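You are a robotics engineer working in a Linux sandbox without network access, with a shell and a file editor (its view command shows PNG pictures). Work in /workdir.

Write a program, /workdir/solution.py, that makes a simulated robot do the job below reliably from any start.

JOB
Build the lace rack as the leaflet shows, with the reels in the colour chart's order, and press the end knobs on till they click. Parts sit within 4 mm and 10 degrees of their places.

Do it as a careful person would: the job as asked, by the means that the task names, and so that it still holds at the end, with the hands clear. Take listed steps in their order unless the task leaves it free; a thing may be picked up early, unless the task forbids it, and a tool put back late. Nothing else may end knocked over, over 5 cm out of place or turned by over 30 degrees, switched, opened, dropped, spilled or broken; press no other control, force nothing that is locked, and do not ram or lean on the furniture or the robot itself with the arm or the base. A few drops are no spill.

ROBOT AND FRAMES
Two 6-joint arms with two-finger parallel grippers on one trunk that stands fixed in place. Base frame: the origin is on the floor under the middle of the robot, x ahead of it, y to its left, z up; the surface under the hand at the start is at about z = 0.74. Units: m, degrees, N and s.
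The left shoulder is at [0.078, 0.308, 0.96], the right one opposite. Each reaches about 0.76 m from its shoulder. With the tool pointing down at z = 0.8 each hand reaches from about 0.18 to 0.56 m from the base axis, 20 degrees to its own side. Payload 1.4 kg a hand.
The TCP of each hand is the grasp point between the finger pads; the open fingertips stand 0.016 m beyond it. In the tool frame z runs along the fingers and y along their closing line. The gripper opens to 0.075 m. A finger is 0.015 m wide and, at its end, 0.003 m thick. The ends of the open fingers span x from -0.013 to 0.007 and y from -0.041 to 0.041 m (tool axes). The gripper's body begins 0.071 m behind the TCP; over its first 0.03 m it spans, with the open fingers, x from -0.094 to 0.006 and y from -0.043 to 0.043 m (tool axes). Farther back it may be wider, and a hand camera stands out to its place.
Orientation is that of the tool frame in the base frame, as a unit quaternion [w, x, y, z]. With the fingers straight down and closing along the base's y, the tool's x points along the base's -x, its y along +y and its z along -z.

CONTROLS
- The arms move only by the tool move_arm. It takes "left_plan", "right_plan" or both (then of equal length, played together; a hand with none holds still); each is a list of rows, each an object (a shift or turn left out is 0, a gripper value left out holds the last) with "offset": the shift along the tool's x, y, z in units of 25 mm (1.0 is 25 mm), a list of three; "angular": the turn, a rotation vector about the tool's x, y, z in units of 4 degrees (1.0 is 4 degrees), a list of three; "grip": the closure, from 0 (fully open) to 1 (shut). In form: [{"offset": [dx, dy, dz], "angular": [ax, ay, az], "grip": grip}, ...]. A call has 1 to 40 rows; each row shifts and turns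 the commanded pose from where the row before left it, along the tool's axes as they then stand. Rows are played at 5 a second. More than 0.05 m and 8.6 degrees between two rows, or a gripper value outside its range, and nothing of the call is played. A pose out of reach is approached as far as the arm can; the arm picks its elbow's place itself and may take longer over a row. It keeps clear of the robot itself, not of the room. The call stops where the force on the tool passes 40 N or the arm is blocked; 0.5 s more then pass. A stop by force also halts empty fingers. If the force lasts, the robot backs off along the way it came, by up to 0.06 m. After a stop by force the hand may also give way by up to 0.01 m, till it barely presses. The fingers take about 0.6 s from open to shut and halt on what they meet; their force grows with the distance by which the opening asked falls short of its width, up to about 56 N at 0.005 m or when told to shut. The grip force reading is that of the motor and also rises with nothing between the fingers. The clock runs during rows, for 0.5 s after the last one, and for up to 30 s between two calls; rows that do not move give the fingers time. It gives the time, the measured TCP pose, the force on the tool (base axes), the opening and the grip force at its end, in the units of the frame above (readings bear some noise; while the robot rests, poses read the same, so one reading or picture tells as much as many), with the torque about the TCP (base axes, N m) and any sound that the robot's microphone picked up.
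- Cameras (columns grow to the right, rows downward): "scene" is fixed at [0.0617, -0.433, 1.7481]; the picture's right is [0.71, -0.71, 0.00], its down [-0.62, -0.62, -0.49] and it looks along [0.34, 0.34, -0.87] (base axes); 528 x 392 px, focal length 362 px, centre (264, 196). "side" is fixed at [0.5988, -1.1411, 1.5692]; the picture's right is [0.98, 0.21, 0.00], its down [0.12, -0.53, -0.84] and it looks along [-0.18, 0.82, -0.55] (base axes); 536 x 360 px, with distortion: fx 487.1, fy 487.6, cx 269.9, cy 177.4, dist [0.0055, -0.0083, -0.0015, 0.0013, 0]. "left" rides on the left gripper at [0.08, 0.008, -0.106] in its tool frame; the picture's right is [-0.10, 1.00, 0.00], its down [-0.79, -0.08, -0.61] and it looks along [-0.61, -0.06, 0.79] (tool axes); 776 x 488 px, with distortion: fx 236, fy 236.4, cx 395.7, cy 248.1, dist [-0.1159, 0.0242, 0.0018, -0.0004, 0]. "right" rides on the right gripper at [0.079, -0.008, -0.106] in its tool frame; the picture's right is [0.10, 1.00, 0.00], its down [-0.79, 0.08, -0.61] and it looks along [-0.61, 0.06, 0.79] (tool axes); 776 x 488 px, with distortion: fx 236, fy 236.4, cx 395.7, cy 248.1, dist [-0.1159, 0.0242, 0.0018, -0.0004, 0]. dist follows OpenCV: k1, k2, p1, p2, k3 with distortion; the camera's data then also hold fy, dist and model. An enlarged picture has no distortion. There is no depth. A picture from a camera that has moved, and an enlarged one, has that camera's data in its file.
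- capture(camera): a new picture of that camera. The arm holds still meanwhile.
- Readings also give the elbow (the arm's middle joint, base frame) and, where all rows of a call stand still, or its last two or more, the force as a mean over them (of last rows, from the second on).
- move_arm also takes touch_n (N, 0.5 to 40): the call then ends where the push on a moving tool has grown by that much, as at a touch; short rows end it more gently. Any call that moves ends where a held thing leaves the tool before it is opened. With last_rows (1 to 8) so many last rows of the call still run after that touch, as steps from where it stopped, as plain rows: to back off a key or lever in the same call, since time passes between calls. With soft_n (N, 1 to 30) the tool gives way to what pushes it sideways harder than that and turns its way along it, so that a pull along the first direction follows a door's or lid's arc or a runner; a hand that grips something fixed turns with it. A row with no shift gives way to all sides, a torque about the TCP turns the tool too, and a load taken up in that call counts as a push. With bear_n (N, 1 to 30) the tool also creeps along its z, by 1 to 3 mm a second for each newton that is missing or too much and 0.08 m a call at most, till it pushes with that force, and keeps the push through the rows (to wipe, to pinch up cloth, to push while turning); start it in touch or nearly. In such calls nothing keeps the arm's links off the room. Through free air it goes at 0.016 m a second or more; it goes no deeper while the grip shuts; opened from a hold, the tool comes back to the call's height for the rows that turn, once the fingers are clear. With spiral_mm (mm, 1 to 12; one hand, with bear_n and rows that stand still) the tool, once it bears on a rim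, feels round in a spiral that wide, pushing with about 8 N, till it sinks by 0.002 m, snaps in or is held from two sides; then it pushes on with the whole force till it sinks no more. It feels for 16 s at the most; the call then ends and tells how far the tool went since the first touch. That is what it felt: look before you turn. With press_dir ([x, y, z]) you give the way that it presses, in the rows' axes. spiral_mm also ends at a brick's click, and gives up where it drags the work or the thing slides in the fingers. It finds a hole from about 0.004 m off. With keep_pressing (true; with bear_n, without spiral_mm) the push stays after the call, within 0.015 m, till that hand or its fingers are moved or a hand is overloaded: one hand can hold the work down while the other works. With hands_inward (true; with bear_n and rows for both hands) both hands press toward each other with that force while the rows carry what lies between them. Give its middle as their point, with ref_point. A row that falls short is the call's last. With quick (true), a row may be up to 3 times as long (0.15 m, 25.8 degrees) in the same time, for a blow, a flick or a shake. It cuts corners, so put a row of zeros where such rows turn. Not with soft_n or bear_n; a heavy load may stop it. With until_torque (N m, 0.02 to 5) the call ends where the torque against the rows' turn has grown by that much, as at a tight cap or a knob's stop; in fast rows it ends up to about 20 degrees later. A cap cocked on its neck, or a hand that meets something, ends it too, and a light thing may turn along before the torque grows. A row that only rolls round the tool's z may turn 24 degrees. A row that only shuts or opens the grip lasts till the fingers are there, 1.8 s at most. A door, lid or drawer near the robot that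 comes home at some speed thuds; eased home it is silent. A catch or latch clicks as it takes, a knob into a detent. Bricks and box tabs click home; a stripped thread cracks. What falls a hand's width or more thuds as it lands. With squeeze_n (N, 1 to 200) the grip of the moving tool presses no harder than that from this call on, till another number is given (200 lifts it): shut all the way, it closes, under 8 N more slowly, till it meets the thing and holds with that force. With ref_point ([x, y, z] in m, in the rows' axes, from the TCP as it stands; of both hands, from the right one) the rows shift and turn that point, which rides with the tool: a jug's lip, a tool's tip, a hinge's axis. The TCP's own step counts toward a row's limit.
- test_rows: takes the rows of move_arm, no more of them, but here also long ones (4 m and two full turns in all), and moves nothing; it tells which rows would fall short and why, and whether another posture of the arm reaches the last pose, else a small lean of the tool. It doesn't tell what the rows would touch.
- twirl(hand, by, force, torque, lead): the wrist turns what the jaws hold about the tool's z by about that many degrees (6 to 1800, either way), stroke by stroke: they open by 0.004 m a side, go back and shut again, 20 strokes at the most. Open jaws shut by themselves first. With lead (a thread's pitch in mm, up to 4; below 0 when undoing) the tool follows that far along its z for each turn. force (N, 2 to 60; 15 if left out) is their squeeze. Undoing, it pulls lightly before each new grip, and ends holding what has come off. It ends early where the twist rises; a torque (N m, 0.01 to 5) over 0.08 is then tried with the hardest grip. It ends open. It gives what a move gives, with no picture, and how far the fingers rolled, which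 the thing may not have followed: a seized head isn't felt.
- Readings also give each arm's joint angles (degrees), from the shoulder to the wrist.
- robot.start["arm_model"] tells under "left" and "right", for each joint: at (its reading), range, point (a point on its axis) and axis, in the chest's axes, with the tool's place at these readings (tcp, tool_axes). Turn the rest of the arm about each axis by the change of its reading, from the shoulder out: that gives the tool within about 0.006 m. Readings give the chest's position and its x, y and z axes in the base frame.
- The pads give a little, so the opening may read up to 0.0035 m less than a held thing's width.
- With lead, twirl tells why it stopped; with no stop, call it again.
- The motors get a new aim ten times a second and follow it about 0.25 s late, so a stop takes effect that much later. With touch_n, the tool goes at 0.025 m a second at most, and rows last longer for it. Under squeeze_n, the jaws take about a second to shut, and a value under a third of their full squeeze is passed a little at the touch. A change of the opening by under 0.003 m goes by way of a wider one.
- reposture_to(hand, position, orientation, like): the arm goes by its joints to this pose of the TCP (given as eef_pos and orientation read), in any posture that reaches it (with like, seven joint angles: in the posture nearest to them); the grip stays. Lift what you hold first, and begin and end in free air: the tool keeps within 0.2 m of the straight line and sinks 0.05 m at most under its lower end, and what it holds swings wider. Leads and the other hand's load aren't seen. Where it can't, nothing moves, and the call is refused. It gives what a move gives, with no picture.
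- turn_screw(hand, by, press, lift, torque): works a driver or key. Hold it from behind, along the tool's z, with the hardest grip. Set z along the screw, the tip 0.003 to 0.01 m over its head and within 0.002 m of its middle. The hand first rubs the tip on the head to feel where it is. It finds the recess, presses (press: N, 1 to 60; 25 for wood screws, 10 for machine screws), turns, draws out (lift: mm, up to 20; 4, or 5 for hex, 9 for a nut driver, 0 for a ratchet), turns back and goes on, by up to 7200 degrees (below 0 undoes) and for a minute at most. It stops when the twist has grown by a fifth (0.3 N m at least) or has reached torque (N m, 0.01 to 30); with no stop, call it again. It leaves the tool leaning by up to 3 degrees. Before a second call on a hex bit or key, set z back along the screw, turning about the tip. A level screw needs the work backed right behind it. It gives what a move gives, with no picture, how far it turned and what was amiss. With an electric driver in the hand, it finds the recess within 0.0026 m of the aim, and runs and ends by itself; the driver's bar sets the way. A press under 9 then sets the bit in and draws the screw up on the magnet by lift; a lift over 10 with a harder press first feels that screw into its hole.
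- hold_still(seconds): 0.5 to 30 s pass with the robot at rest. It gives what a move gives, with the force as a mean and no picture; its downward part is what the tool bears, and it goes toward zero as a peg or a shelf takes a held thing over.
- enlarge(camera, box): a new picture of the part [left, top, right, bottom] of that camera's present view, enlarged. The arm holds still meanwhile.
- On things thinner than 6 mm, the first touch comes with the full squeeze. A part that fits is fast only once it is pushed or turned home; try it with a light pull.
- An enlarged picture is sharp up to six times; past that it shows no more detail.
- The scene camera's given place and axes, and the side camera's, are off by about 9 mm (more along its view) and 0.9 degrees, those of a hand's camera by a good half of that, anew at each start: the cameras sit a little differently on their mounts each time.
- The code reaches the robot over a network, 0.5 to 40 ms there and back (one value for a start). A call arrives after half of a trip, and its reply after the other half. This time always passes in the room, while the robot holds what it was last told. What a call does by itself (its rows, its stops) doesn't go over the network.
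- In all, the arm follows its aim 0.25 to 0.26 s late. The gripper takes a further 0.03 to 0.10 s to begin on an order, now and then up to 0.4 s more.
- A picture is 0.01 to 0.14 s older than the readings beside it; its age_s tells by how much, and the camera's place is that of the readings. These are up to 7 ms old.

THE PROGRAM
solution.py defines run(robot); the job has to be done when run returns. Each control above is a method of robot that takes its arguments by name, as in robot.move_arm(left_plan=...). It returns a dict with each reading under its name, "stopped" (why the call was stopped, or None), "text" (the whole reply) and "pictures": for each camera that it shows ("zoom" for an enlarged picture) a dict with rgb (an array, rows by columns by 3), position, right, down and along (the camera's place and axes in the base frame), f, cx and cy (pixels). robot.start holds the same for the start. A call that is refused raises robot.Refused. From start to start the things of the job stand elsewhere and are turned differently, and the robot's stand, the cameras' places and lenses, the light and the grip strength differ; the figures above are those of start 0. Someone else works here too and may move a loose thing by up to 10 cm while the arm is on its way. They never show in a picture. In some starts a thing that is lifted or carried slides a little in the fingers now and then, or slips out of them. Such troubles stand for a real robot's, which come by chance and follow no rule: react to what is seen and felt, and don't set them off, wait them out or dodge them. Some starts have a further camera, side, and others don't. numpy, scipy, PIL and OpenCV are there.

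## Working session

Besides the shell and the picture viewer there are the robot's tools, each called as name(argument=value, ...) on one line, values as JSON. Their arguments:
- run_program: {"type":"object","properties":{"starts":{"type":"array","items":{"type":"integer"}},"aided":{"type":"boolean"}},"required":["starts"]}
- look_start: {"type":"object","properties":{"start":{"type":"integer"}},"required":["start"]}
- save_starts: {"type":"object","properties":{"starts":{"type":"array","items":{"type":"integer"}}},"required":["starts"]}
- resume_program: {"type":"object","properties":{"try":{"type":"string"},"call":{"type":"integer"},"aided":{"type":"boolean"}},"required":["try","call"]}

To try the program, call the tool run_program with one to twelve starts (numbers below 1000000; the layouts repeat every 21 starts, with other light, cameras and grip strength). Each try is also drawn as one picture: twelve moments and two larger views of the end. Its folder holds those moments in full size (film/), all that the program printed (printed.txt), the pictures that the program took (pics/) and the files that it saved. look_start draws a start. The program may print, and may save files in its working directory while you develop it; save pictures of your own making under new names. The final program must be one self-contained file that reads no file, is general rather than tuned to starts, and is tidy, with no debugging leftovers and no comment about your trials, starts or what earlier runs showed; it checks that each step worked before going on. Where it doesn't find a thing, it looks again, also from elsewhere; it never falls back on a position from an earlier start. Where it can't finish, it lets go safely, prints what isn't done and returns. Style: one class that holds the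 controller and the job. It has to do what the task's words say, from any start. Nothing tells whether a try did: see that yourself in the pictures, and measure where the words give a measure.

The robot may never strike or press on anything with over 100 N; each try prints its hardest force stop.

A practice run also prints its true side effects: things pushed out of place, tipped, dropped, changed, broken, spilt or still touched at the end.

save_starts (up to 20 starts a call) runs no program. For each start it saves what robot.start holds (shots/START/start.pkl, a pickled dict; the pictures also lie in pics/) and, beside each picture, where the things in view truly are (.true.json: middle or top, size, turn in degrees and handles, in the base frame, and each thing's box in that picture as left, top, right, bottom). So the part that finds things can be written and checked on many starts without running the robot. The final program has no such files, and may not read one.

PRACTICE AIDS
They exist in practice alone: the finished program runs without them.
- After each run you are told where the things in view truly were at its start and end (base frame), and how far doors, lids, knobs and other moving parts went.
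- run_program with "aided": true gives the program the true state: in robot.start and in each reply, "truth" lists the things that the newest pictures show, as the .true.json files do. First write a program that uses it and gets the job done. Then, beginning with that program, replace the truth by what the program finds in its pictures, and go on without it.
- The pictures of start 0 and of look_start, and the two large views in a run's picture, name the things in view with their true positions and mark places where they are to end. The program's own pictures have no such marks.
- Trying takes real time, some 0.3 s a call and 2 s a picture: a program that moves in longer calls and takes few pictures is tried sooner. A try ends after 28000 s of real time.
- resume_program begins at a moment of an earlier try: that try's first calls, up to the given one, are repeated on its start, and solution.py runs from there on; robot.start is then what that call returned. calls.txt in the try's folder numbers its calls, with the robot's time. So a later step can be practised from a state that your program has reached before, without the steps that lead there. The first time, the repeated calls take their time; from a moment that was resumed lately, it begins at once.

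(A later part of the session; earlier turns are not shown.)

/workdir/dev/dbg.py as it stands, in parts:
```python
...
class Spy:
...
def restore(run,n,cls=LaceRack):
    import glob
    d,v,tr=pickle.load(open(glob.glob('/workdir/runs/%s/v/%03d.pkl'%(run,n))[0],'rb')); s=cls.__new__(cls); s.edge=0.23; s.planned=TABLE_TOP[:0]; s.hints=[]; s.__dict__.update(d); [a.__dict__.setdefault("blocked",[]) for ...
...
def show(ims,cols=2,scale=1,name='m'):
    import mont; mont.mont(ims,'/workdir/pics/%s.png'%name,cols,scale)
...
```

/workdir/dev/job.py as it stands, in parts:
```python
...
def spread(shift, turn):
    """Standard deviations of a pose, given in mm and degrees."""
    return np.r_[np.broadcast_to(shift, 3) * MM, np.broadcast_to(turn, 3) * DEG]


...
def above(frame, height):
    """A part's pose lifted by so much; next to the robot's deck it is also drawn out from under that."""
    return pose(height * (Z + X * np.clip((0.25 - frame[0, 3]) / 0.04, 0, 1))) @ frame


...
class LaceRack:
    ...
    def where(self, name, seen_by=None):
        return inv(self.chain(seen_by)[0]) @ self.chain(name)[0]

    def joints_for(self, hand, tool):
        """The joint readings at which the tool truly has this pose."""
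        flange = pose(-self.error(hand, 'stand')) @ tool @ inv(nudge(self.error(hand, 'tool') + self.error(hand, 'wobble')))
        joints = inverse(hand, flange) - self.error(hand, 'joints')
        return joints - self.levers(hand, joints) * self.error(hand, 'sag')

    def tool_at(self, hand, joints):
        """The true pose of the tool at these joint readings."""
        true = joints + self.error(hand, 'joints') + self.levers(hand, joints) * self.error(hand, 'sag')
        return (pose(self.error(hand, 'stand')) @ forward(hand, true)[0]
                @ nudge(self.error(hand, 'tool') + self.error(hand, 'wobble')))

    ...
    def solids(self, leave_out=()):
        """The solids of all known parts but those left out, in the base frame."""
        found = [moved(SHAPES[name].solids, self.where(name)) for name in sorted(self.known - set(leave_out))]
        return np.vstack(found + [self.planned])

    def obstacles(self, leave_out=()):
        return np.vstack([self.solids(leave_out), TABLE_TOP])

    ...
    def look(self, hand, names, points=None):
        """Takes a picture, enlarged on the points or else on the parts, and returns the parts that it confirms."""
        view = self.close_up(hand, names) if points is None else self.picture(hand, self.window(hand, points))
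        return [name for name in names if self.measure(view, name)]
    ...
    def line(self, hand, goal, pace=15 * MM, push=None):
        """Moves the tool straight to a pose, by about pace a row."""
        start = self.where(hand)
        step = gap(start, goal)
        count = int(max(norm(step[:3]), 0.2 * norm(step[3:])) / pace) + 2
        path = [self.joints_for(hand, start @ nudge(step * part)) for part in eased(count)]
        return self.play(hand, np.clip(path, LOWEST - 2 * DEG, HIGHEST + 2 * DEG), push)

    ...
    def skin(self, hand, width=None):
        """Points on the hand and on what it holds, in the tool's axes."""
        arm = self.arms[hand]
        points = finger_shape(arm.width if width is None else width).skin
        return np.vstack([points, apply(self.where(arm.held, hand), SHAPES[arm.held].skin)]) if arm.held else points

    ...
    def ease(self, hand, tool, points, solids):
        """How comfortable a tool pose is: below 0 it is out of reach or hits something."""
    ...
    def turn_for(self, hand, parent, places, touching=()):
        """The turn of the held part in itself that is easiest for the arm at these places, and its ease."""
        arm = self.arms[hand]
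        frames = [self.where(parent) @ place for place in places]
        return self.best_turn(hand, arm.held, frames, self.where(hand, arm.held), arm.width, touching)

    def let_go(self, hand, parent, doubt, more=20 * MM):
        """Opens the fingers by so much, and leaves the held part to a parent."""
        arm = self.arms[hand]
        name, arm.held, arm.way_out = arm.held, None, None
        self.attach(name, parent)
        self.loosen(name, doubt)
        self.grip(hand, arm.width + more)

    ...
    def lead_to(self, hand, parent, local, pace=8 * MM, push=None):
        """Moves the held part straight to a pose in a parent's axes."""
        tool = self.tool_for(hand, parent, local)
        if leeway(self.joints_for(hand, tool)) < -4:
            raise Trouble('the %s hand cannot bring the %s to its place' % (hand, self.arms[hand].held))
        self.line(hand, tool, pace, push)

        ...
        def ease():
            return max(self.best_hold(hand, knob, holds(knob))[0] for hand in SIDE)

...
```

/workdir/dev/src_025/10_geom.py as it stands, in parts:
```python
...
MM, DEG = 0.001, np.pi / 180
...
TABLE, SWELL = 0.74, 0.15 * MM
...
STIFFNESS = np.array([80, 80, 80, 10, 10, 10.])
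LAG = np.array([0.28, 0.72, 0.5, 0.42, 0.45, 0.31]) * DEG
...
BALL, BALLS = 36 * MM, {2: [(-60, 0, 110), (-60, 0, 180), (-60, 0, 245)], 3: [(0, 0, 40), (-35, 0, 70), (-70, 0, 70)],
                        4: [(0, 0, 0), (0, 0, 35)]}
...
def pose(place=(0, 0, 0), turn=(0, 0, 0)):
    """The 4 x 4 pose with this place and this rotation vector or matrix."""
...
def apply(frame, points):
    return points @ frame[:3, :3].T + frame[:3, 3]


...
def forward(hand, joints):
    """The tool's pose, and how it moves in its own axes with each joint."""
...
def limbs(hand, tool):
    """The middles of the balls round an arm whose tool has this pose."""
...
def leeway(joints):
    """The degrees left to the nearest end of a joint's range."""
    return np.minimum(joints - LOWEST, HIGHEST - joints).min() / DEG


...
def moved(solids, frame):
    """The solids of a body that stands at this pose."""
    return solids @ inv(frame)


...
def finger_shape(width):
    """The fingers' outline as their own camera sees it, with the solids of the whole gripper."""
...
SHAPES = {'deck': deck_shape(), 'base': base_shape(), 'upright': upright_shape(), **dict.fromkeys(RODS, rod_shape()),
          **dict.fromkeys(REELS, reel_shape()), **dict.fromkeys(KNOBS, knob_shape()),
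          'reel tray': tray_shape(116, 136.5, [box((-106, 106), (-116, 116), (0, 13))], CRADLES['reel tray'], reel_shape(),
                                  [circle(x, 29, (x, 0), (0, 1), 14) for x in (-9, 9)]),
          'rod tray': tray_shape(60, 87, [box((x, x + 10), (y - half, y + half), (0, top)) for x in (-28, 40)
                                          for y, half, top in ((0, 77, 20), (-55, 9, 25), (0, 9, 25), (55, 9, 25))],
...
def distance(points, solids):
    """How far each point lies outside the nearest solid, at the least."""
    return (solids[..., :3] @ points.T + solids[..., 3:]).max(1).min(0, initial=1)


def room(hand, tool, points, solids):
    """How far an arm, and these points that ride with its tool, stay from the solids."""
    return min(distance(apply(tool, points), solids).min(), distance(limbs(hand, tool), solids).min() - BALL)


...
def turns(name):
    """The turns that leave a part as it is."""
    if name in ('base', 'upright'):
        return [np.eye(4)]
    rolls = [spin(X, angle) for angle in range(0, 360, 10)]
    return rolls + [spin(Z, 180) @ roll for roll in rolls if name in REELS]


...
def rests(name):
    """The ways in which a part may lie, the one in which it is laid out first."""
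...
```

View /workdir/pics/m.png

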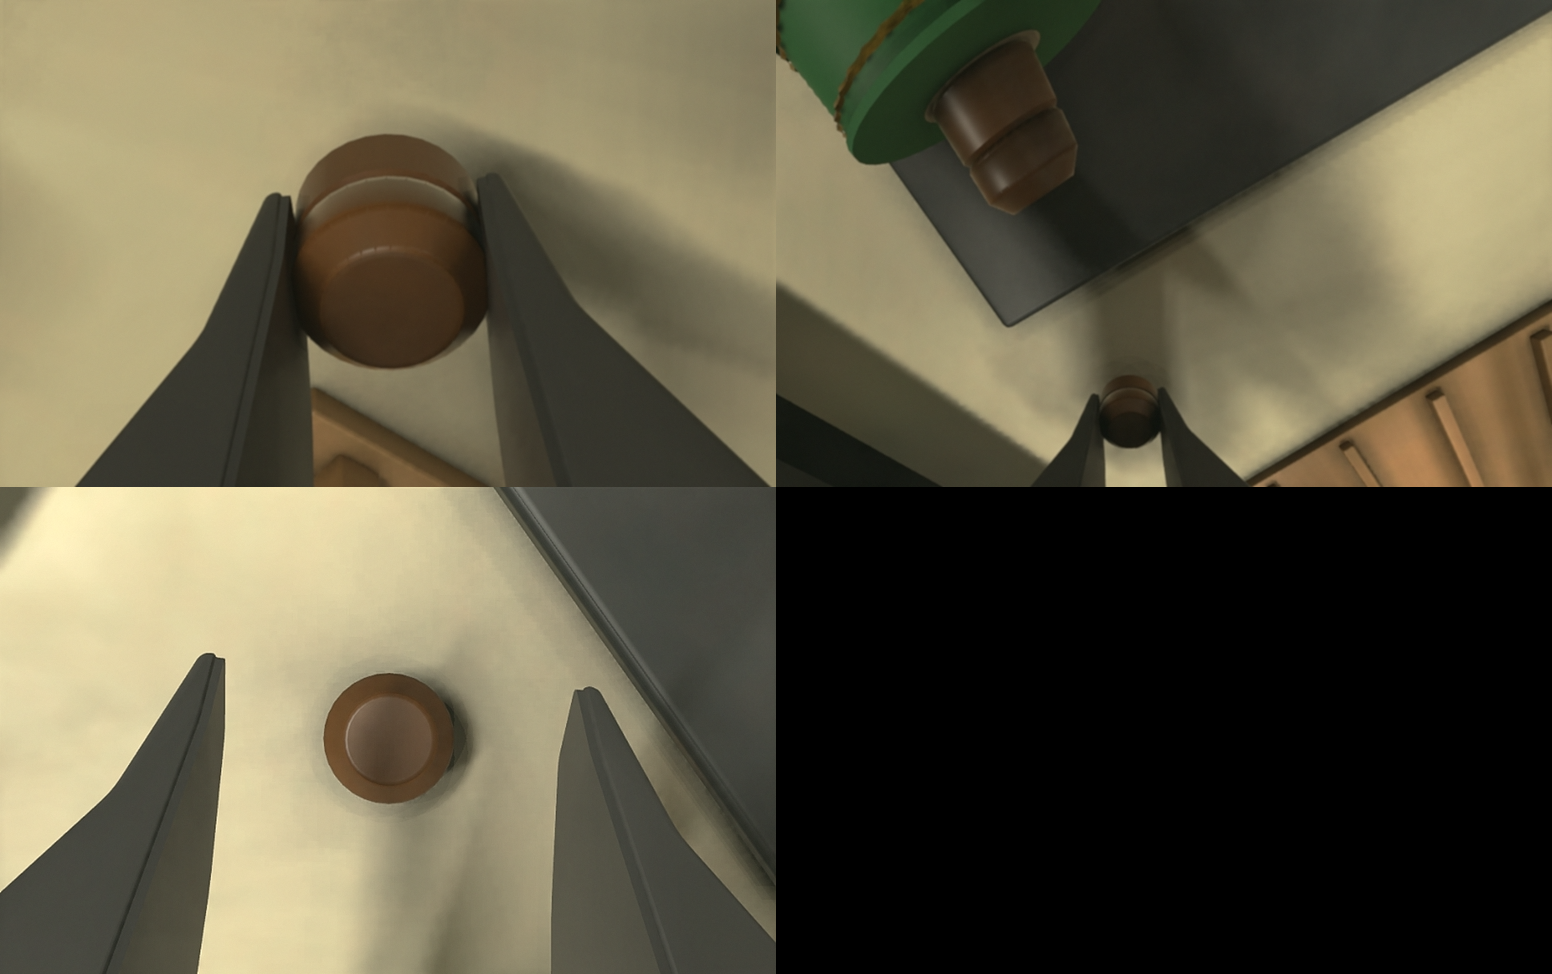

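```bash
cd /workdir/dev; cat > /tmp/a.py <<'E'
from dbg import *
s,v,_=restore('025_start206',204)
name='second knob'
frame=pose((0.275,-0.09,TABLE))@rests(name)[0]
print(s.where('first knob')[:3,3]/MM, s.where('green')[:3,3]/MM, s.where('pink')[:3,3]/MM, s.where('middle rod')[:3,3]/MM)
j=np.array([-67.283,55.358,73.951,2945.8*DEG,-128.9*DEG,3422.1*DEG])*DEG
tool=s.tool_at('left',j); print(tool)
for w in (0.022,0.032,0.042):
    pts=apply(tool,finger_shape(w).skin)
    for n in sorted(s.known-{name}):
        d=distance(pts,moved(SHAPES[n].solids,s.where(n))); i=np.argmin(d)
        dl=distance(limbs('left',tool),moved(SHAPES[n].solids,s.where(n))).min()-BALL
        if min(d.min(),dl)<0.03: print(w,n,'%.1f'%(d.min()/MM),finger_shape(w).skin[i]/MM,'limb %.1f'%(dl/MM))
    print('table',pts[:,2].min()-TABLE)
d=np.array([0.3012,1.4652,0.4377,-95.7*DEG,34.9*DEG,16.6*DEG])*DEG
T,M=forward('left',j); w=np.linalg.solve(M.T,d*STIFFNESS); print(T[:3,:3]@w[:3],T[:3,:3]@w[3:], LAG/DEG, STIFFNESS)
print(s.arms['right'].joints/DEG)
E
PYTHONPATH=.:$PYTHONPATH python3 /tmp/a.py; sed -n '/^def finger_shape/,/^def /p' src/10_geom.py;  sed -n '/^def limbs/,/^def /p' src/10_geom.py; cat build.py
```

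```text
[311.8 -17.1 814.9] [318.3   1.4 814.7] [386.7 -31.6 851.4] [404.4  20.3 854.7]
[[ 0.6  0.8  0.   0.3]
 [ 0.8 -0.6  0.  -0.1]
 [ 0.  -0.  -1.   0.8]
 [ 0.   0.   0.   1. ]]
0.022 base 28.5 [  6.  -18.8 -11.3] limb 102.8
0.022 deck 16.2 [ -94.  -43. -101.] limb 44.1
0.022 green 16.0 [ 94. -20. -92.] limb 90.1
0.022 pink 10.6 [ 94.  20. -92.] limb 88.7
0.022 purple 29.2 [ 94.   0. -92.] limb 111.8
0.022 yellow 16.5 [ 94. -20. -92.] limb 111.5
table 0.006208648099522485
0.032 base 26.6 [  6.  -23.8 -11.3] limb 102.8
0.032 deck 16.2 [ -94.  -43. -101.] limb 44.1
0.032 green 16.0 [ 94. -20. -92.] limb 90.1
0.032 pink 10.6 [ 94.  20. -92.] limb 88.7
0.032 purple 29.2 [ 94.   0. -92.] limb 111.8
0.032 yellow 16.5 [ 94. -20. -92.] limb 111.5
table 0.006203812282191801
0.042 base 24.7 [  6.  -28.8 -11.3] limb 102.8
0.042 deck 14.9 [-90. -49. -66.] limb 44.1
0.042 green 16.0 [ 94. -20. -92.] limb 90.1
0.042 pink 10.6 [ 94.  20. -92.] limb 88.7
0.042 purple 29.2 [ 94.   0. -92.] limb 111.8
0.042 yellow 16.5 [ 94. -20. -92.] limb 111.5
table 0.006198976464861006
[ 1.8 -1.7 -5. ] [0.3 0.2 0.1] [0.3 0.7 0.5 0.4 0.5 0.3] [80. 80. 80. 10. 10. 10.]
[-24.5  -7.5  99.8  75.7   0.2 -24.9]
def finger_shape(width):
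    """The fingers' outline as their own camera sees it, with the solids of the whole gripper."""
    edges, solids, skin, face = [], [box((-96, 7), (-62, 62), (-300, -59))], [], X - Z
    inner = ((16, -6, 3), (4, -16, 5), (-11, -27, 7.7), (-38, -45, 19.5), (-66, -90, 28))
    for side in (1, -1):
        def at(x, y, z):
            return x, side * (width / MM / 2 + y), z

        for a, b, count in (((6, 0.3, 16), (6, 3.07, 16), 4), ((6, 3.07, 16), (9.3, 5.9, -15.4), 14),
                            ((9.3, 5.9, -15.4), (12.6, 12.4, -40), 16), ((6, 0.3, 16), (-4.8, 0.3, 16), 5),
                            ((-4.8, 0.3, 16), (-16, 0.3, 4), 6), ((-16, 0.3, 4), (-26.5, 0.3, -12), 8),
                            ((-26.5, 0.3, -12), (-39.2, 0.3, -32), 10)):
            edges.append(straight(at(*a), at(*b), face, face, count, 0))
        for pair in zip(inner, inner[1:]):
            solids.append(solid([at(x, y, z) for z, far, thick in pair for x in (6, far) for y in (0, thick)]))
        for z in np.linspace(16, -66, 10):
            far, thick = (np.interp(-z, [-row[0] for row in inner], [row[k] for row in inner]) for k in (1, 2))
            skin += [at(x, y, z) for x in np.linspace(6, far, 4) for y in (0, thick)]
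    body = lattice(np.linspace(-94, 6, 6), np.linspace(-43, 43, 5), (-71, -101))
    camera = np.vstack([lattice((66, 94), (-20, 0, 20), (-120, -92)), lattice((25, 45), [0], [-104])])
    return shape(edges, solids, np.vstack([np.array(skin) * MM, body, camera]))


SHAPES = {'deck': deck_shape(), 'base': base_shape(), 'upright': upright_shape(), **dict.fromkeys(RODS, rod_shape()),
          **dict.fromkeys(REELS, reel_shape()), **dict.fromkeys(KNOBS, knob_shape()),
          'reel tray': tray_shape(116, 136.5, [box((-106, 106), (-116, 116), (0, 13))], CRADLES['reel tray'], reel_shape(),
                                  [circle(x, 29, (x, 0), (0, 1), 14) for x in (-9, 9)]),
          'rod tray': tray_shape(60, 87, [box((x, x + 10), (y - half, y + half), (0, top)) for x in (-28, 40)
                                          for y, half, top in ((0, 77, 20), (-55, 9, 25), (0, 9, 25), (55, 9, 25))],
                                 CRADLES['rod tray'], rod_shape(),
                                 [straight((-48, y, 0), (65, y, 0), Z, Z, 8, 0) for y in (-4, 4)]
                                 + [straight((-65, y, 0), (-49, y, 0), Z, Z, 8, 0) for y in (-10.5, 10.5)]
                                 + [circle(x, 10, (x + 57, 0), (0, 1), 30) for x in (-65, -49)])}
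TABLE_TOP = np.array([box((-500, 1500), (-1500, 1500), (0, TABLE / MM))])
FINISHED_RACK = np.array([box((-80, 66), (y - 38, y + 38), (0, z + 42)) for _, y, z in HOLES / MM])


def distance(points, solids):
def limbs(hand, tool):
    """The middles of the balls round an arm whose tool has this pose."""
    frame, middles = pose((0.06, 0.3 * SIDE[hand], 0.96)), []
    for i, angle in enumerate(inverse(hand, tool)[:5]):
        frame = frame @ pose(LINKS[i - 1] if i else 0, AXES[i] * angle)
        middles += [apply(frame, np.array(ball) * MM) for ball in BALLS.get(i, ())]
    return np.array(middles)


def leeway(joints):
import glob, sys, ast, re
src=''.join(open(f).read() for f in sorted(glob.glob('/workdir/dev/src/*.py')))
open('/workdir/dev/job.py','w').write(src)
mode=sys.argv[1] if len(sys.argv)>1 else ''
def stripped():
    lines=src.split('\n'); drop=set()
    for n in ast.walk(ast.parse(src)):
        if isinstance(n,ast.Expr) and isinstance(n.value,ast.Call) and isinstance(n.value.func,ast.Attribute) and n.value.func.attr in('note','true'):
            drop|=set(range(n.lineno-1,n.end_lineno))
        if isinstance(n,ast.FunctionDef) and n.name=='note': drop|=set(range(n.lineno-1,n.end_lineno+1))
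    t='\n'.join(l for i,l in enumerate(lines) if i not in drop and not l.endswith('# dev'))
    t=re.sub(r',\n +debug=.*\)\n',')\n',t)
    # assignments whose value only a note used
    for f in ast.walk(ast.parse(t)):
        if isinstance(f,ast.FunctionDef):
            used={n.id for n in ast.walk(f) if isinstance(n,ast.Name) and isinstance(n.ctx,ast.Load)}
            for n in ast.walk(f):
                if isinstance(n,ast.Name) and isinstance(n.ctx,ast.Store) and n.id not in used and n.id!='_': print('unused',f.name,n.id)
    return t
if mode=='dev':
    d=open('/workdir/dev/dbg.py').read()
    d=d[d.index('import pickle'):d.index('def restore(')].replace('from job import *\n','')
    body=src[:src.index('def run(robot):')]
    open('/workdir/solution.py','w').write(body+d+'''
def _note(s,*w): s.say(*[mmdeg(x) if isinstance(x,np.ndarray) and x.shape==(6,) else ('%.4f'%x if isinstance(x,float) else x) for x in w])
Dbg.note=_note
def run(robot):
    s=Dbg(robot)
    try: s.build()
    except Exception: s.say('CRASH',traceback.format_exc()); print(traceback.format_exc()[-600:])
''')
if mode in('final','check'):
    t=stripped(); compile(t,'s','exec'); open('/workdir/solution.py' if mode=='final' else '/workdir/dev/final.py','w').write(t)
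```

```bash
cd /workdir/dev; cat > /tmp/a.py <<'E'
from dbg import *
s,v,_=restore('025_start206',203)
name='second knob'
for place in ((0.275,-0.09),(0.29,-0.12),(0.275,-0.12),(0.32,-0.12)):
  frame=pose((*place,TABLE))@rests(name)[0]
  hold=s.where('left',name); pts=finger_shape(0.042).skin; sol=s.obstacles([name])
  print(place, distance(np.array([[*place,TABLE+0.003]]), s.solids([name]))/MM)
  for turn in turns(name):
    T=frame@turn@hold
    r=leeway(s.joints_for('left',T))
    if r>0: print('  yaw %.0f reach %.0f room %.1f (no table %.1f) ease %.2f'%(np.arctan2(T[1,0],T[0,0])/DEG,r,room('left',T,pts,sol)/MM,room('left',T,pts,s.solids([name]))/MM,s.ease('left',T,pts,sol)))
E
PYTHONPATH=.:$PYTHONPATH python3 /tmp/a.py; sed -n '/^def deck_shape/,/^def /p' src/10_geom.py; sed -n '/^def turns/,/^def plan_slide/p' src/10_geom.py
```

```text
(0.275, -0.09) [41.3]
  yaw -170 reach 34 room 2.6 (no table 2.6) ease 0.63
  yaw 180 reach 32 room 6.0 (no table 8.3) ease 1.43
  yaw 170 reach 31 room 6.0 (no table 11.7) ease 1.43
  yaw 160 reach 30 room 6.0 (no table 14.0) ease 1.43
  yaw 150 reach 29 room 6.0 (no table 13.3) ease 1.42
  yaw 140 reach 28 room 6.0 (no table 13.4) ease 1.42
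  yaw 130 reach 28 room 6.0 (no table 14.3) ease 1.41
  yaw 120 reach 28 room 6.0 (no table 16.1) ease 1.41
  yaw 110 reach 28 room 6.0 (no table 18.6) ease 1.41
  yaw 100 reach 28 room 6.0 (no table 21.0) ease 1.42
  yaw 90 reach 29 room 6.0 (no table 18.0) ease 1.42
  yaw 80 reach 30 room 6.0 (no table 13.4) ease 1.43
  yaw 70 reach 31 room 6.0 (no table 14.3) ease 1.43
  yaw 60 reach 32 room 6.0 (no table 14.2) ease 1.43
  yaw 50 reach 34 room 6.0 (no table 7.2) ease 1.43
  yaw 40 reach 33 room 6.0 (no table 10.5) ease 1.43
  yaw 30 reach 33 room 6.0 (no table 10.4) ease 1.43
  yaw 20 reach 24 room 6.0 (no table 6.9) ease 1.39
  yaw 10 reach 14 room 6.0 (no table 13.9) ease 1.31
  yaw -0 reach 4 room 6.0 (no table 13.3) ease 0.44
  yaw -130 reach 4 room -4.3 (no table -4.3) ease -0.89
  yaw -140 reach 14 room -7.3 (no table -7.3) ease -1.58
  yaw -150 reach 24 room -8.6 (no table -8.6) ease -1.97
  yaw -160 reach 34 room 1.7 (no table 1.7) ease 0.40
(0.29, -0.12) [65.]
  yaw -170 reach 26 room 6.0 (no table 21.2) ease 1.40
  yaw 180 reach 24 room 6.0 (no table 29.4) ease 1.38
  yaw 170 reach 22 room 6.0 (no table 29.5) ease 1.37
  yaw 160 reach 20 room 6.0 (no table 31.8) ease 1.36
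  yaw 150 reach 18 room 6.0 (no table 31.4) ease 1.35
  yaw 140 reach 17 room 6.0 (no table 31.8) ease 1.34
  yaw 130 reach 16 room 6.0 (no table 33.2) ease 1.33
  yaw 120 reach 16 room 6.0 (no table 35.5) ease 1.32
  yaw 110 reach 16 room 6.0 (no table 26.5) ease 1.33
  yaw 100 reach 17 room 6.0 (no table 18.6) ease 1.34
  yaw 90 reach 18 room 6.0 (no table 14.7) ease 1.34
  yaw 80 reach 20 room 6.0 (no table 17.2) ease 1.36
  yaw 70 reach 22 room 6.0 (no table 14.3) ease 1.37
  yaw 60 reach 24 room 6.0 (no table 15.0) ease 1.38
  yaw 50 reach 26 room 6.0 (no table 16.4) ease 1.40
  yaw 40 reach 27 room 6.0 (no table 13.8) ease 1.41
  yaw 30 reach 29 room 6.0 (no table 19.2) ease 1.43
  yaw 20 reach 24 room 6.0 (no table 26.7) ease 1.39
  yaw 10 reach 14 room 6.0 (no table 29.7) ease 1.31
  yaw -0 reach 4 room 6.0 (no table 31.6) ease 0.42
  yaw -130 reach 4 room 2.7 (no table 2.7) ease 0.39
  yaw -140 reach 14 room 6.0 (no table 8.6) ease 1.31
  yaw -150 reach 24 room 6.0 (no table 10.3) ease 1.39
  yaw -160 reach 27 room 6.0 (no table 13.2) ease 1.41
(0.275, -0.12) [69.7]
  yaw -170 reach 28 room 6.0 (no table 15.9) ease 1.41
  yaw 180 reach 26 room 6.0 (no table 17.8) ease 1.40
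  yaw 170 reach 24 room 6.0 (no table 15.9) ease 1.39
  yaw 160 reach 23 room 6.0 (no table 16.8) ease 1.38
  yaw 150 reach 21 room 6.0 (no table 20.6) ease 1.37
  yaw 140 reach 20 room 6.0 (no table 27.2) ease 1.36
  yaw 130 reach 20 room 6.0 (no table 36.5) ease 1.35
  yaw 120 reach 19 room 6.0 (no table 36.6) ease 1.35
  yaw 110 reach 19 room 6.0 (no table 36.6) ease 1.35
  yaw 100 reach 20 room 6.0 (no table 25.3) ease 1.36
  yaw 90 reach 21 room 6.0 (no table 19.5) ease 1.36
  yaw 80 reach 22 room 6.0 (no table 18.9) ease 1.37
  yaw 70 reach 24 room 6.0 (no table 20.5) ease 1.39
  yaw 60 reach 25 room 6.0 (no table 18.8) ease 1.40
  yaw 50 reach 27 room 6.0 (no table 19.1) ease 1.41
  yaw 40 reach 29 room 6.0 (no table 14.1) ease 1.42
  yaw 30 reach 31 room 6.0 (no table 11.8) ease 1.43
  yaw 20 reach 26 room 6.0 (no table 11.7) ease 1.40
  yaw 10 reach 16 room 6.0 (no table 14.7) ease 1.32
  yaw -0 reach 6 room 6.0 (no table 20.7) ease 0.61
  yaw -130 reach 2 room 6.0 (no table 9.3) ease 0.22
  yaw -140 reach 12 room 2.7 (no table 2.7) ease 0.58
  yaw -150 reach 22 room 6.0 (no table 13.4) ease 1.37
  yaw -160 reach 29 room 6.0 (no table 16.9) ease 1.43
(0.32, -0.12) [55.5]
  yaw -170 reach 20 room 6.0 (no table 11.4) ease 1.36
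  yaw 180 reach 17 room 6.0 (no table 20.5) ease 1.34
  yaw 170 reach 13 room 6.0 (no table 23.2) ease 1.31
  yaw 160 reach 8 room 6.0 (no table 26.5) ease 0.87
  yaw 150 reach 2 room 6.0 (no table 25.8) ease 0.18
  yaw 90 reach 5 room 6.0 (no table 16.4) ease 0.52
  yaw 80 reach 11 room 3.1 (no table 3.1) ease 0.66
  yaw 70 reach 16 room 1.1 (no table 1.1) ease 0.25
  yaw 60 reach 19 room 2.5 (no table 2.5) ease 0.56
  yaw 50 reach 21 room -0.1 (no table -0.1) ease -0.02
  yaw 40 reach 24 room 2.5 (no table 2.5) ease 0.57
  yaw 30 reach 26 room 6.0 (no table 9.5) ease 1.40
  yaw 20 reach 21 room 6.0 (no table 19.6) ease 1.36
  yaw 10 reach 11 room 6.0 (no table 26.6) ease 1.23
  yaw -0 reach 0 room 6.0 (no table 25.8) ease 0.05
  yaw -130 reach 7 room 1.8 (no table 1.8) ease 0.38
  yaw -140 reach 17 room -0.3 (no table -0.3) ease -0.07
  yaw -150 reach 25 room -2.1 (no table -2.1) ease -0.49
  yaw -160 reach 22 room 3.4 (no table 3.4) ease 0.78
def deck_shape():
    """The beam on which the robot's arms stand."""
    edges = [straight((161, -430, z), (161, 430, z), X, face, 90) for z, face in ((858, Z), (792, -Z))]
    return shape(edges, [box((-200, 161), (-460, 460), (792, 858))], lattice([161], np.arange(-400, 401, 50), (792, 858)))


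def knob_shape():
def turns(name):
    """The turns that leave a part as it is."""
    if name in ('base', 'upright'):
        return [np.eye(4)]
    rolls = [spin(X, angle) for angle in range(0, 360, 10)]
    return rolls + [spin(Z, 180) @ roll for roll in rolls if name in REELS]


def holds(name):
    """The tool's poses in a part's axes for carrying it, best first, with the widths in mm between the fingers."""
    if name == 'base':
        return [(downward((SLOT, 0, WALL - MM), yaw, tilt), 53) for tilt in (0, 15, -15, 25) for yaw in (90, -90)]
    if name == 'upright':
        return [(downward((0, 10 * MM, 121 * MM), 90, tilt), 28) for tilt in (15, 28, 40)]
    if name in RODS:
        return [(downward((13 * MM, 0, 9 * MM), 180, tilt), 8) for tilt in (-20, -10)]
    if name in REELS:
        return [(downward(28 * MM * Z, 90) @ pose(3 * MM * X), 18), (spin(Y, 125) @ pose(-14 * MM * Z), 58)]
    return [(spin(Y, 90 + lean) @ pose(-11.5 * MM * Z), 22) for lean in (0, -20, -35, -45, 20, 38, 42)]


PRESSING_HOLDS = [(pose(-14 * MM * X) @ spin(Y, 123), 22)]


def rests(name):
    """The ways in which a part may lie, the one in which it is laid out first."""
    if name in RODS:
        return [pose(24 * MM * Z), pose(7 * MM * Z) @ spin(Y, 3)]
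    if name in REELS:
        return [pose(34 * MM * Z), pose(REEL_HALF * Z) @ spin(Y, 90)]
    if name in KNOBS:
        return [pose(KNOB_HALF * Z) @ spin(Y, angle) for angle in (90, 0)]
    return [np.eye(4)]


def likely_spots(name, rest, view, count, rng):
    """The spots at which a part's silhouette best covers its colour in a picture, with their scores."""
    solids, corners = moved(SHAPES[name].filled, rest), apply(rest, SHAPES[name].edges[:, :3])
    size = np.ptp(corners, axis=0).max()
    margin = np.clip(size / 12, 8 * MM, 18 * MM)
    cloud = rng.uniform(corners.min(0) - margin, corners.max(0) + margin, (6000, 3))
    depth = distance(cloud, solids)
    probes = np.stack([cloud[depth < -MM][:48], cloud[(depth > margin / 3) & (depth < margin)][:48]], 1).reshape(-1, 3)
    eyes = [[0.35 * np.array([np.cos(a) * np.cos(e), np.sin(a) * np.cos(e), np.sin(e)])
             for e in np.arange(5, 90, 10) * DEG] for a in np.arange(0, 360, 15) * DEG]
    covered = np.array([[hidden(3 * probes - 2 * eye, eye, solids) for eye in row] for row in eyes])
    chart = np.where(view.free, likeness(view.tints, FINISH[name]), -1)

    def sample(points):
        pixels = np.rint(project(view, apply(inv(view.camera), points))).astype(int)
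        return np.where(pixels[..., 0] > 0, chart[pixels[..., 1], pixels[..., 0]], -1)

    def score(spots, used):
        place = np.c_[spots[:, :2], np.full(len(spots), TABLE)]
        flat = np.exp(1j * spots[:, 2:]) * (probes[:used, 0] + 1j * probes[:used, 1])
        values = sample(place[:, None] + np.stack([flat.real, flat.imag, 0 * flat.real + probes[:used, 2]], -1))
        eye = unit(view.camera[:3, 3] - place)
        around = np.rint((np.arctan2(eye[:, 1], eye[:, 0]) - spots[:, 2]) / (15 * DEG)).astype(int) % 24
        inside = covered[around, (np.arcsin(eye[:, 2]) / (10 * DEG)).astype(int).clip(0, 8), :used]
        inside, outside = inside & (values >= 0), ~inside & (values >= 0)
        return ((values * inside).sum(1) / (inside.sum(1) + 0.1 * used)
                - ((values * outside).sum(1) + 0.01 * used) / (outside.sum(1) + 0.03 * used))

    grid = lattice(np.arange(120, 780, 4), np.arange(-720, 780, 4), [TABLE / MM + corners[:, 2].mean() / MM])
    grid = grid[norm(grid[:, :2] - view.camera[:2, 3], axis=1) < 0.42]
    middle = sample(grid)
    best = np.argsort(-middle * rng.uniform(0.4, 1, len(grid)))[:min(1500, (middle > 0.4).sum())]
    yaws = np.arange(0, 360, 360 if abs(rest[2, 0]) > 0.9 else 6 if size > 0.1 else 20) * DEG
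    spots = np.c_[np.repeat(grid[best, :2], len(yaws), 0), np.tile(yaws, len(best))]
    for used, kept in ((12, 8000), (32, 2500), (96, 1000)):
        spots = spots[np.argsort(-score(spots, used))[:kept]]
    found = []
    while len(spots) and len(found) < count:
        spot, scale = spots[0], np.array([margin, margin, 3 * margin / size]) / 2
        for shrink in (1, 0.5, 0.25):
            near = np.vstack([spot, spot + rng.normal(size=(80, 3)) * scale * shrink])
            scores = score(near, 96)
            spot = near[np.argmax(scores)]
        found.append((scores.max(), spot))
        other_way = np.cos(spots[:, 2] - spots[0, 2]) < 0.7 if size > 0.1 else False
        spots = spots[(norm(spots[:, :2] - spots[0, :2], axis=1) > max(size / 4, 25 * MM)) | other_way]
    return found


# ---------------------------------------------------------------- the base's way over the table

def spot_of(frame):
    return np.r_[frame[:2, 3], heading(frame) * DEG]


def room_round_base(spots, points):
    """How far the nearest of these points is from the base's rim, at each spot of the base."""
    local = (points[:, 0] - spots[..., :1] + 1j * (points[:, 1] - spots[..., 1:2])) * np.exp(-1j * spots[..., 2:])
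    return np.maximum(np.abs(local.real) - 92.5 * MM, np.abs(local.imag) - 128 * MM).min(-1, initial=1)


def plan_slide(start, fixed, movable, edge):
```

```bash
cd /workdir; cp solution.py dev/solution_025_dev.py; cat > solution.py <<'E'
import sys; sys.path.insert(0,'/workdir/dev')
from dbg import *
def revive(robot,run,n):
    s,v,_=restore(run,n,Dbg); s.robot=Spy(robot); s.robot.owner=s; s.log=open('trace.txt','a'); os.makedirs('v',exist_ok=True)
    for a in s.arms.values(): a.lens.rgb=np.zeros((488,776,3),np.uint8)
    return s
def run(robot):
    s=revive(robot,'025_start206',204); name='second knob'; hand='left'
    def rd(t): r=s.robot.last; print(t, r.get('left_force'), r.get('left_wrist_torque'), r.get('left_eef_pos'), r.get('left_grip_width'), r.get('stopped'))
    print(s.look(hand,['base',name]))
    frame=pose((0.275,-0.09,TABLE))@rests(name)[0]
    turn = s.turn_for(hand, None, [frame, above(frame, 45 * MM)])[0]
    s.lead_to(hand, None, pose(-2 * MM * Z) @ frame @ turn, push=0); rd('down')
    robot.enlarge(camera='scene',box=[200,140,380,290])
    if 'side' in robot.start['pictures']: robot.capture(camera='side')
    try:
        s.let_go(hand,None,spread(1,1))
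    except Trouble as t: print(t)
    rd('open')
    robot.enlarge(camera='scene',box=[200,140,380,290]); robot.capture(camera='right'); robot.capture(camera='scene')
    s.line(hand, above(frame, 50 * MM) @ s.where(hand, name))
E
```

```text
(no output)
```

resume_program(try="025_start206", call=601)

```text
start 206: the program ran to its end; ended at 895 s after 8 calls; force stops 0; side effects: none; picture: runs/026_start206/film.png
truly, at the start (base frame, m): rack base middle [0.308, 0.006, 0.757], turned 174.0 degrees; stepped upright middle [0.402, 0.48, 0.824], turned -109.0 degrees; brass rod middle [0.41, 0.267, 0.764], turned -15.0 degrees; lace reel middle [0.474, -0.3, 0.776], turned 90.0 degrees; lace reel middle [0.466, -0.41, 0.776], turned 90.0 degrees; lace reel middle [0.294, -0.287, 0.776], turned 92.0 degrees; lace reel middle [0.286, -0.396, 0.776], turned 90.0 degrees; brass rod middle [0.464, 0.253, 0.764], turned 165.0 degrees; lace reel middle [0.29, -0.342, 0.776], turned 90.0 degrees; lace reel middle [0.388, -0.239, 0.776], turned 90.0 degrees; lace reel middle [0.38, -0.348, 0.776], turned 90.0 degrees; lace reel middle [0.376, -0.403, 0.776], turned 90.0 degrees; brass rod middle [0.516, 0.24, 0.764], turned -15.0 degrees; lace reel middle [0.299, -0.232, 0.776], turned 90.0 degrees; lace reel middle [0.47, -0.355, 0.776], turned 90.0 degrees; lace reel middle [0.384, -0.294, 0.776], turned 90.0 degrees
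truly, at the end (base frame, m): rack base middle [0.4, 0.009, 0.757], turned -109.0 degrees; stepped upright middle [0.414, 0.051, 0.837], turned -109.0 degrees; brass rod middle [0.333, 0.044, 0.818], turned 0.0 degrees; lace reel middle [0.336, 0.052, 0.817], turned -1.0 degrees; lace reel middle [0.33, 0.035, 0.815], turned 71.0 degrees; lace reel middle [0.324, 0.018, 0.814], turned 71.0 degrees; lace reel middle [0.319, 0.001, 0.812], turned -10.0 degrees; brass rod middle [0.403, 0.019, 0.853], turned 143.0 degrees; lace reel middle [0.406, 0.027, 0.852], turned -10.0 degrees; lace reel middle [0.4, 0.009, 0.85], turned -10.0 degrees; lace reel middle [0.394, -0.007, 0.849], turned -10.0 degrees; lace reel middle [0.386, -0.032, 0.847], turned 18.0 degrees; brass rod middle [0.475, -0.007, 0.888], turned 0.0 degrees; lace reel middle [0.477, 0.001, 0.887], turned -10.0 degrees; lace reel middle [0.472, -0.016, 0.885], turned -10.0 degrees; lace reel middle [0.466, -0.033, 0.884], turned -2.0 degrees
['base', 'second knob']
down [-4.2, 6.3, 4.2] [0.0, 0.05, -0.08] [0.2705, -0.0913, 0.7669] 0.0216 None
open [-0.6, 0.7, 2.2] [0.09, 0.0, -0.06] [0.2697, -0.0902, 0.7622] 0.042 None
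```

```bash
cd /workdir/runs/026_start206; ls pics; cd /workdir/dev; cat > /tmp/a.py <<'E'
from dbg import *
import glob
from PIL import Image
fs=sorted(glob.glob('/workdir/runs/026_start206/pics/*.png'))
fs=[f for f in fs if 'zoom' in f or 'side' in f or 'right' in f][-4:]
print(fs)
show([cv2.resize(np.array(Image.open(f).convert('RGB')),(700,520)) for f in fs],2)
E
PYTHONPATH=.:$PYTHONPATH python3 /tmp/a.py
```

```text
652_zoom.json
652_zoom.png
653_zoom.json
653_zoom.png
655_zoom.json
655_zoom.png
657_zoom.json
657_zoom.png
658_right.json
658_right.png
659_scene.json
659_scene.png
['/workdir/runs/026_start206/pics/653_zoom.png', '/workdir/runs/026_start206/pics/655_zoom.png', '/workdir/runs/026_start206/pics/657_zoom.png', '/workdir/runs/026_start206/pics/658_right.png']
```

View /workdir/pics/m.png

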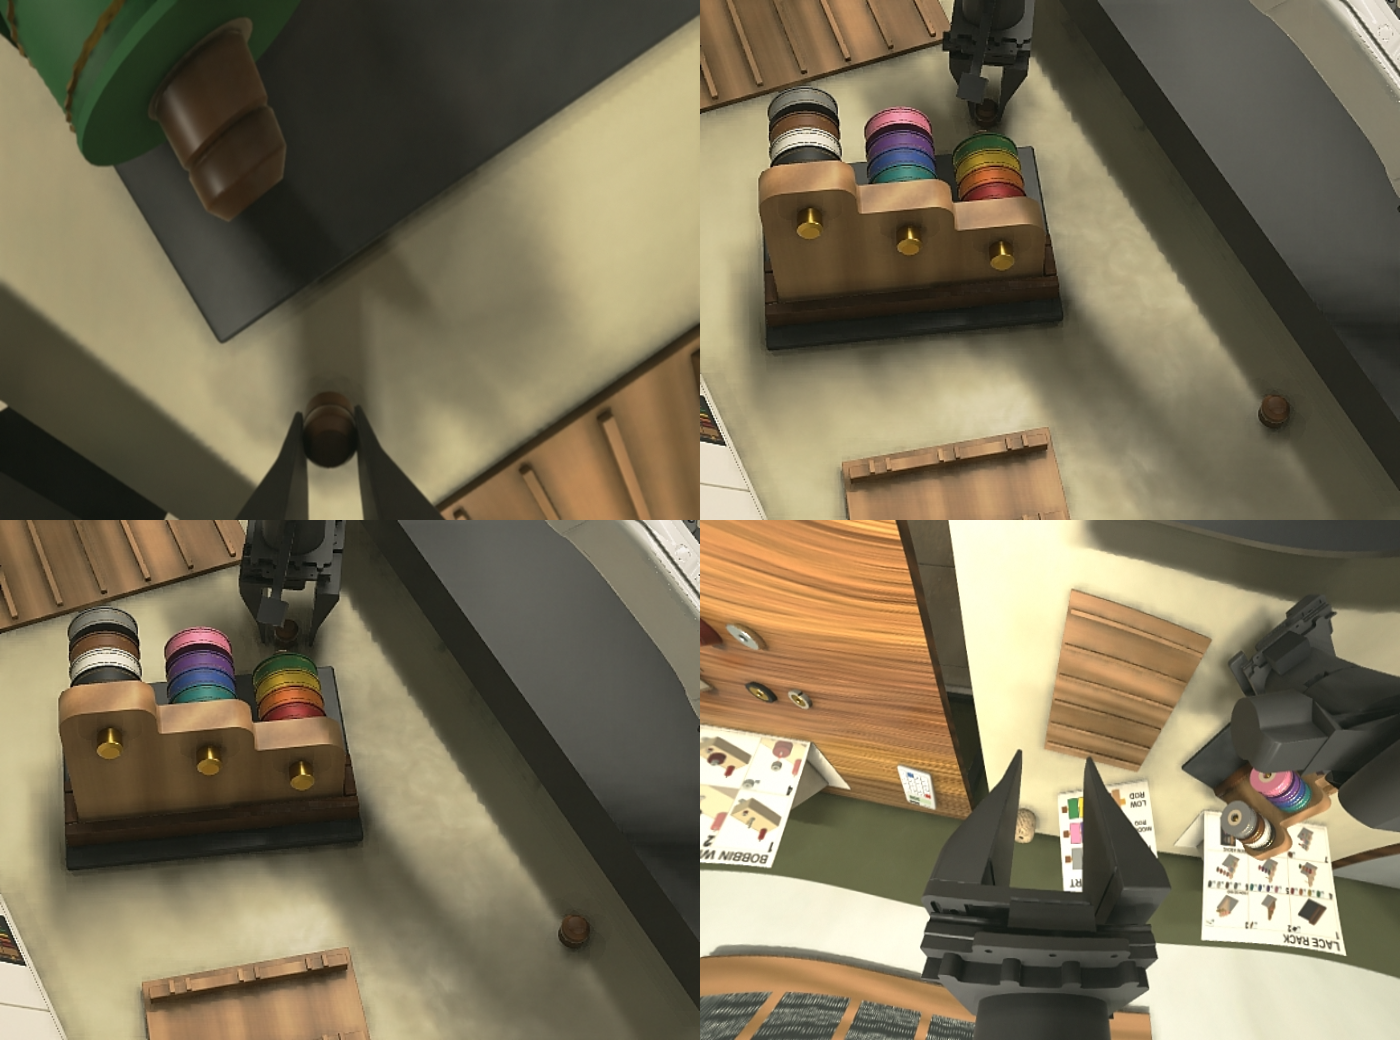

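```bash
cd /workdir; grep -v "head pan" runs/025_start193/trace.txt | grep -A32 "STEP setting" | cut -c1-200; sed -n '/^def base_shape/,/^def rod_shape/p' dev/src/10_geom.py; grep -n "^SLOT\|^PLATE\|^WALL\|^HOLES\|^TABLE\|^BOARD\|SLOT," dev/src/10_geom.py | head
```

```text
  998 678 STEP setting the upright straight
 1011 682    pic 214 left z1.8 base n 97 sup 0.80 sur 1.0 fat -0.07 [-0.2  1.5 -0.5  0.2 -0.   0. ]
 1011 682    pic 214 left z1.8 upright n 77 sup 0.87 sur 1.2 fat 0.04 [-0.4 -0.  -0.5  0.2  0.   0. ]
 1011 682 lean 2.7375
 1013 684    pic 215 left z1.7 upright n 48 sup 0.70 sur 1.5 fat -0.05 [-1.  -1.   0.4 -0.1 -0.1  0.3]
 1016 685   rocked 2.7375 [-0.4  1.4  1.8] [2.0, -1.4, 3.4]
 1017 686   rocked 2.7375 [0.7 0.5 1.1] [0.8, 0.7, 9.2]
 1019 687   rocked -3 [-9.   1.4  0.7] [3.0, -5.2, 7.2]
 1021 688   rocked -3 [-3.1  0.7  0.4] [-4.3, 2.9, 5.5]
 1022 689   rocked -3 [-2.7  1.3  1.5] [-3.1, 1.8, 0.9]
 1025 692    pic 216 left z1.8 base n 102 sup 0.80 sur 0.9 fat -0.04 [ 0.1  1.3 -0.5  0.2 -0.1  0.1]
 1025 692    pic 216 left z1.8 upright n 111 sup 0.69 sur 2.0 fat 0.20 [-0.1 -0.1  0.   0.2  2.7  0. ]
 1025 692 lean 2.6059
 1028 694    pic 217 left z1.7 upright n 48 sup 0.72 sur 1.2 fat -0.06 [-1.  -0.7  0.9 -0.2 -0.1  0.2]
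 1031 695   rocked 2.6059 [-1.5  2.1  1.7] [1.2, -1.8, 4.3]
 1032 696   rocked 2.6059 [-0.9  0.9  0.7] [2.0, -1.3, 9.9]
 1034 697   rocked -3 [-5.9  2.2  0.6] [5.1, -5.2, 7.0]
 1035 698   rocked -3 [-0.1  1.   0.6] [-3.0, 1.7, 5.6]
 1036 699   rocked -3 [0.3 1.5 1.6] [-1.3, 0.4, 0.1]
 1040 702    pic 218 left z1.8 base n 102 sup 0.79 sur 0.8 fat -0.06 [ 0.   1.1 -0.6  0.1 -0.1  0.1]
 1040 702    pic 218 left z1.8 upright n 111 sup 0.69 sur 2.0 fat 0.23 [-0.1 -0.1 -0.   0.2  2.7  0. ]
 1040 702 lean 2.5794
 1043 704    pic 219 left z1.8 upright n 48 sup 0.70 sur 1.1 fat 0.04 [-0.7 -0.1  1.  -0.  -0.1  0.2]
 1046 705   rocked 2.5794 [0.3 0.8 1.7] [-0.1, 0.0, 2.5]
 1046 706   rocked 2.5794 [0.7 0.2 0.8] [-1.7, 1.2, 6.2]
 1049 707   rocked -3 [-6.6  1.7  0.5] [3.4, -4.7, 8.5]
 1050 708   rocked -3 [-1.1  0.7  0.4] [1.6, 0.1, 6.4]
 1051 709   rocked -3 [0.2 1.1 1.4] [-1.5, 0.0, 0.9]
 1055 712    pic 220 left z1.8 base n 102 sup 0.80 sur 0.7 fat -0.05 [ 0.2  0.9 -0.4  0.1 -0.1  0. ]
 1055 712    pic 220 left z1.8 upright n 111 sup 0.69 sur 2.0 fat 0.19 [-0.1 -0.1  0.1  0.2  2.7  0. ]
 1055 712 lean 2.5871
def base_shape():
    slot, edges, solids = SLOT / MM, [], [box((-92.5, 92.5), (-128, 128), (0, 12))]
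    for side in (1, -1):
        for out, along, half, length, count in ((side * X, Y, 92.5, 124, 24), (side * Y, X, 128, 88, 18)):
            for inset, z, one, other in ((2, 12, Z, Z + out), (0, 10, Z + out, out), (0, 2, out, out - Z),
                                         (2, 0, out - Z, -Z)):
                mid = out * (half - inset) + z * Z
                edges.append(straight(mid - length * along, mid + length * along, one, other, count))
        out, end = side * X, side * Y
        for half, z, one, other, outline, length in ((26.2, 34, out, Z, 1, 124), (26.2, 12, out, out, 0, 124),
                                                     (14.5, 32, Z - out, -out, 1, 112),
                                                     (16.5, 34, Z, Z - out, 1, 112)):
            x = slot + side * half
            edges.append(straight((x, -length, z), (x, length, z), one, other, 20, outline))
        edges += [straight((slot - 26, side * 125, 34), (slot + 26, side * 125, 34), end, Z, 6),
                  straight((slot - 26, side * 125, 12), (slot + 26, side * 125, 12), end, end, 6, 0),
                  straight((slot - 14, side * 113.5, 32), (slot + 14, side * 113.5, 32), Z - end, -end, 4)]
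        edges += [straight((slot + side * 26.2, k * 125, 12), (slot + side * 26.2, k * 125, 34), out, k * Y, 4)
                  for k in (1, -1)]
        solids += [box((slot + side * 14.5, slot + side * 26.2), (-125, 125), (0, 34)),
                   box((slot - 15, slot + 15), (side * 113.5, side * 125), (0, 34))]
    return shape(edges, solids, rim(92.5, 128))


def upright_shape():
    def corner(y, z, start):
        return [(y + 20 * np.cos(a), z + 20 * np.sin(a)) for a in np.linspace(start, start - 90, 4) * DEG]

    outline = ([(-112.5, 0)] + corner(-92.5, 78, 180) + [(-37.5, 98)] + corner(-17.5, 113, 180) + [(37.5, 133)]
               + corner(57.5, 148, 180) + corner(92.5, 148, 90) + [(112.5, 0), (-112.5, 0)])
    edges = []
    for side in (1, -1):
        for (y0, z0), (y1, z1) in zip(outline, outline[1:]):
            edges.append(straight((side * 14, y0, z0), (side * 14, y1, z1), side * X, np.array([0, z0 - z1, y1 - y0]),
                                  int(np.hypot(y1 - y0, z1 - z0) / 7) + 1))
        edges += [circle(side * 14, 5.5, (side, 0), (side, 0), 16, 0, hole) for hole in HOLES]
    steps = ([(-112.5, 0), (-37.5, 0), (-37.5, 98)] + corner(-92.5, 78, 180),
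             [(-37.5, 0), (37.5, 0), (37.5, 133)] + corner(-17.5, 113, 180),
             [(37.5, 0), (112.5, 0)] + corner(57.5, 148, 180) + corner(92.5, 148, 90))
    solids = [solid([(x, y, z) for x in (-14, 14) for y, z in step]) for step in steps]
    return shape(edges, solids, lattice((-14, 14), np.linspace(-112.5, 112.5, 12), (0, 45, 90)), (), 4.3, (0, 13, 70))


def turned(profile, count, creases=()):
    """The rings and cylinders of a turned part, from the corners (x, radius) of its profile."""
    faces = [(-1, 0)] + [(r0 - r1, x1 - x0) for (x0, r0), (x1, r1) in zip(profile, profile[1:])] + [(1, 0)]
    rings = [circle(x, r, faces[i], faces[i + 1], count, i not in creases) for i, (x, r) in enumerate(profile)]
    return rings, [(x0, x1, r0, int((x1 - x0) / 5) + 4) for (x0, r0), (x1, r1) in zip(profile, profile[1:])
                   if r0 == r1 and x1 - x0 > 3]


def rod_shape():
23:TABLE, SWELL = 0.74, 0.15 * MM
30:PLATE, WALL, SLOT = 12 * MM, 34 * MM, -47.7 * MM
31:HOLES = np.array([[0, -75, 68], [0, 0, 103], [0, 75, 138]]) * MM
34:BOARD_HALF, ROD_HALF, HEAD, REEL_HALF, KNOB_HALF = np.array([14, 65.5, 17, 9, 10.5]) * MM
372:TABLE_TOP = np.array([box((-500, 1500), (-1500, 1500), (0, TABLE / MM))])
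544:        return [(downward((SLOT, 0, WALL - MM), yaw, tilt), 53) for tilt in (0, 15, -15, 25) for yaw in (90, -90)]
```

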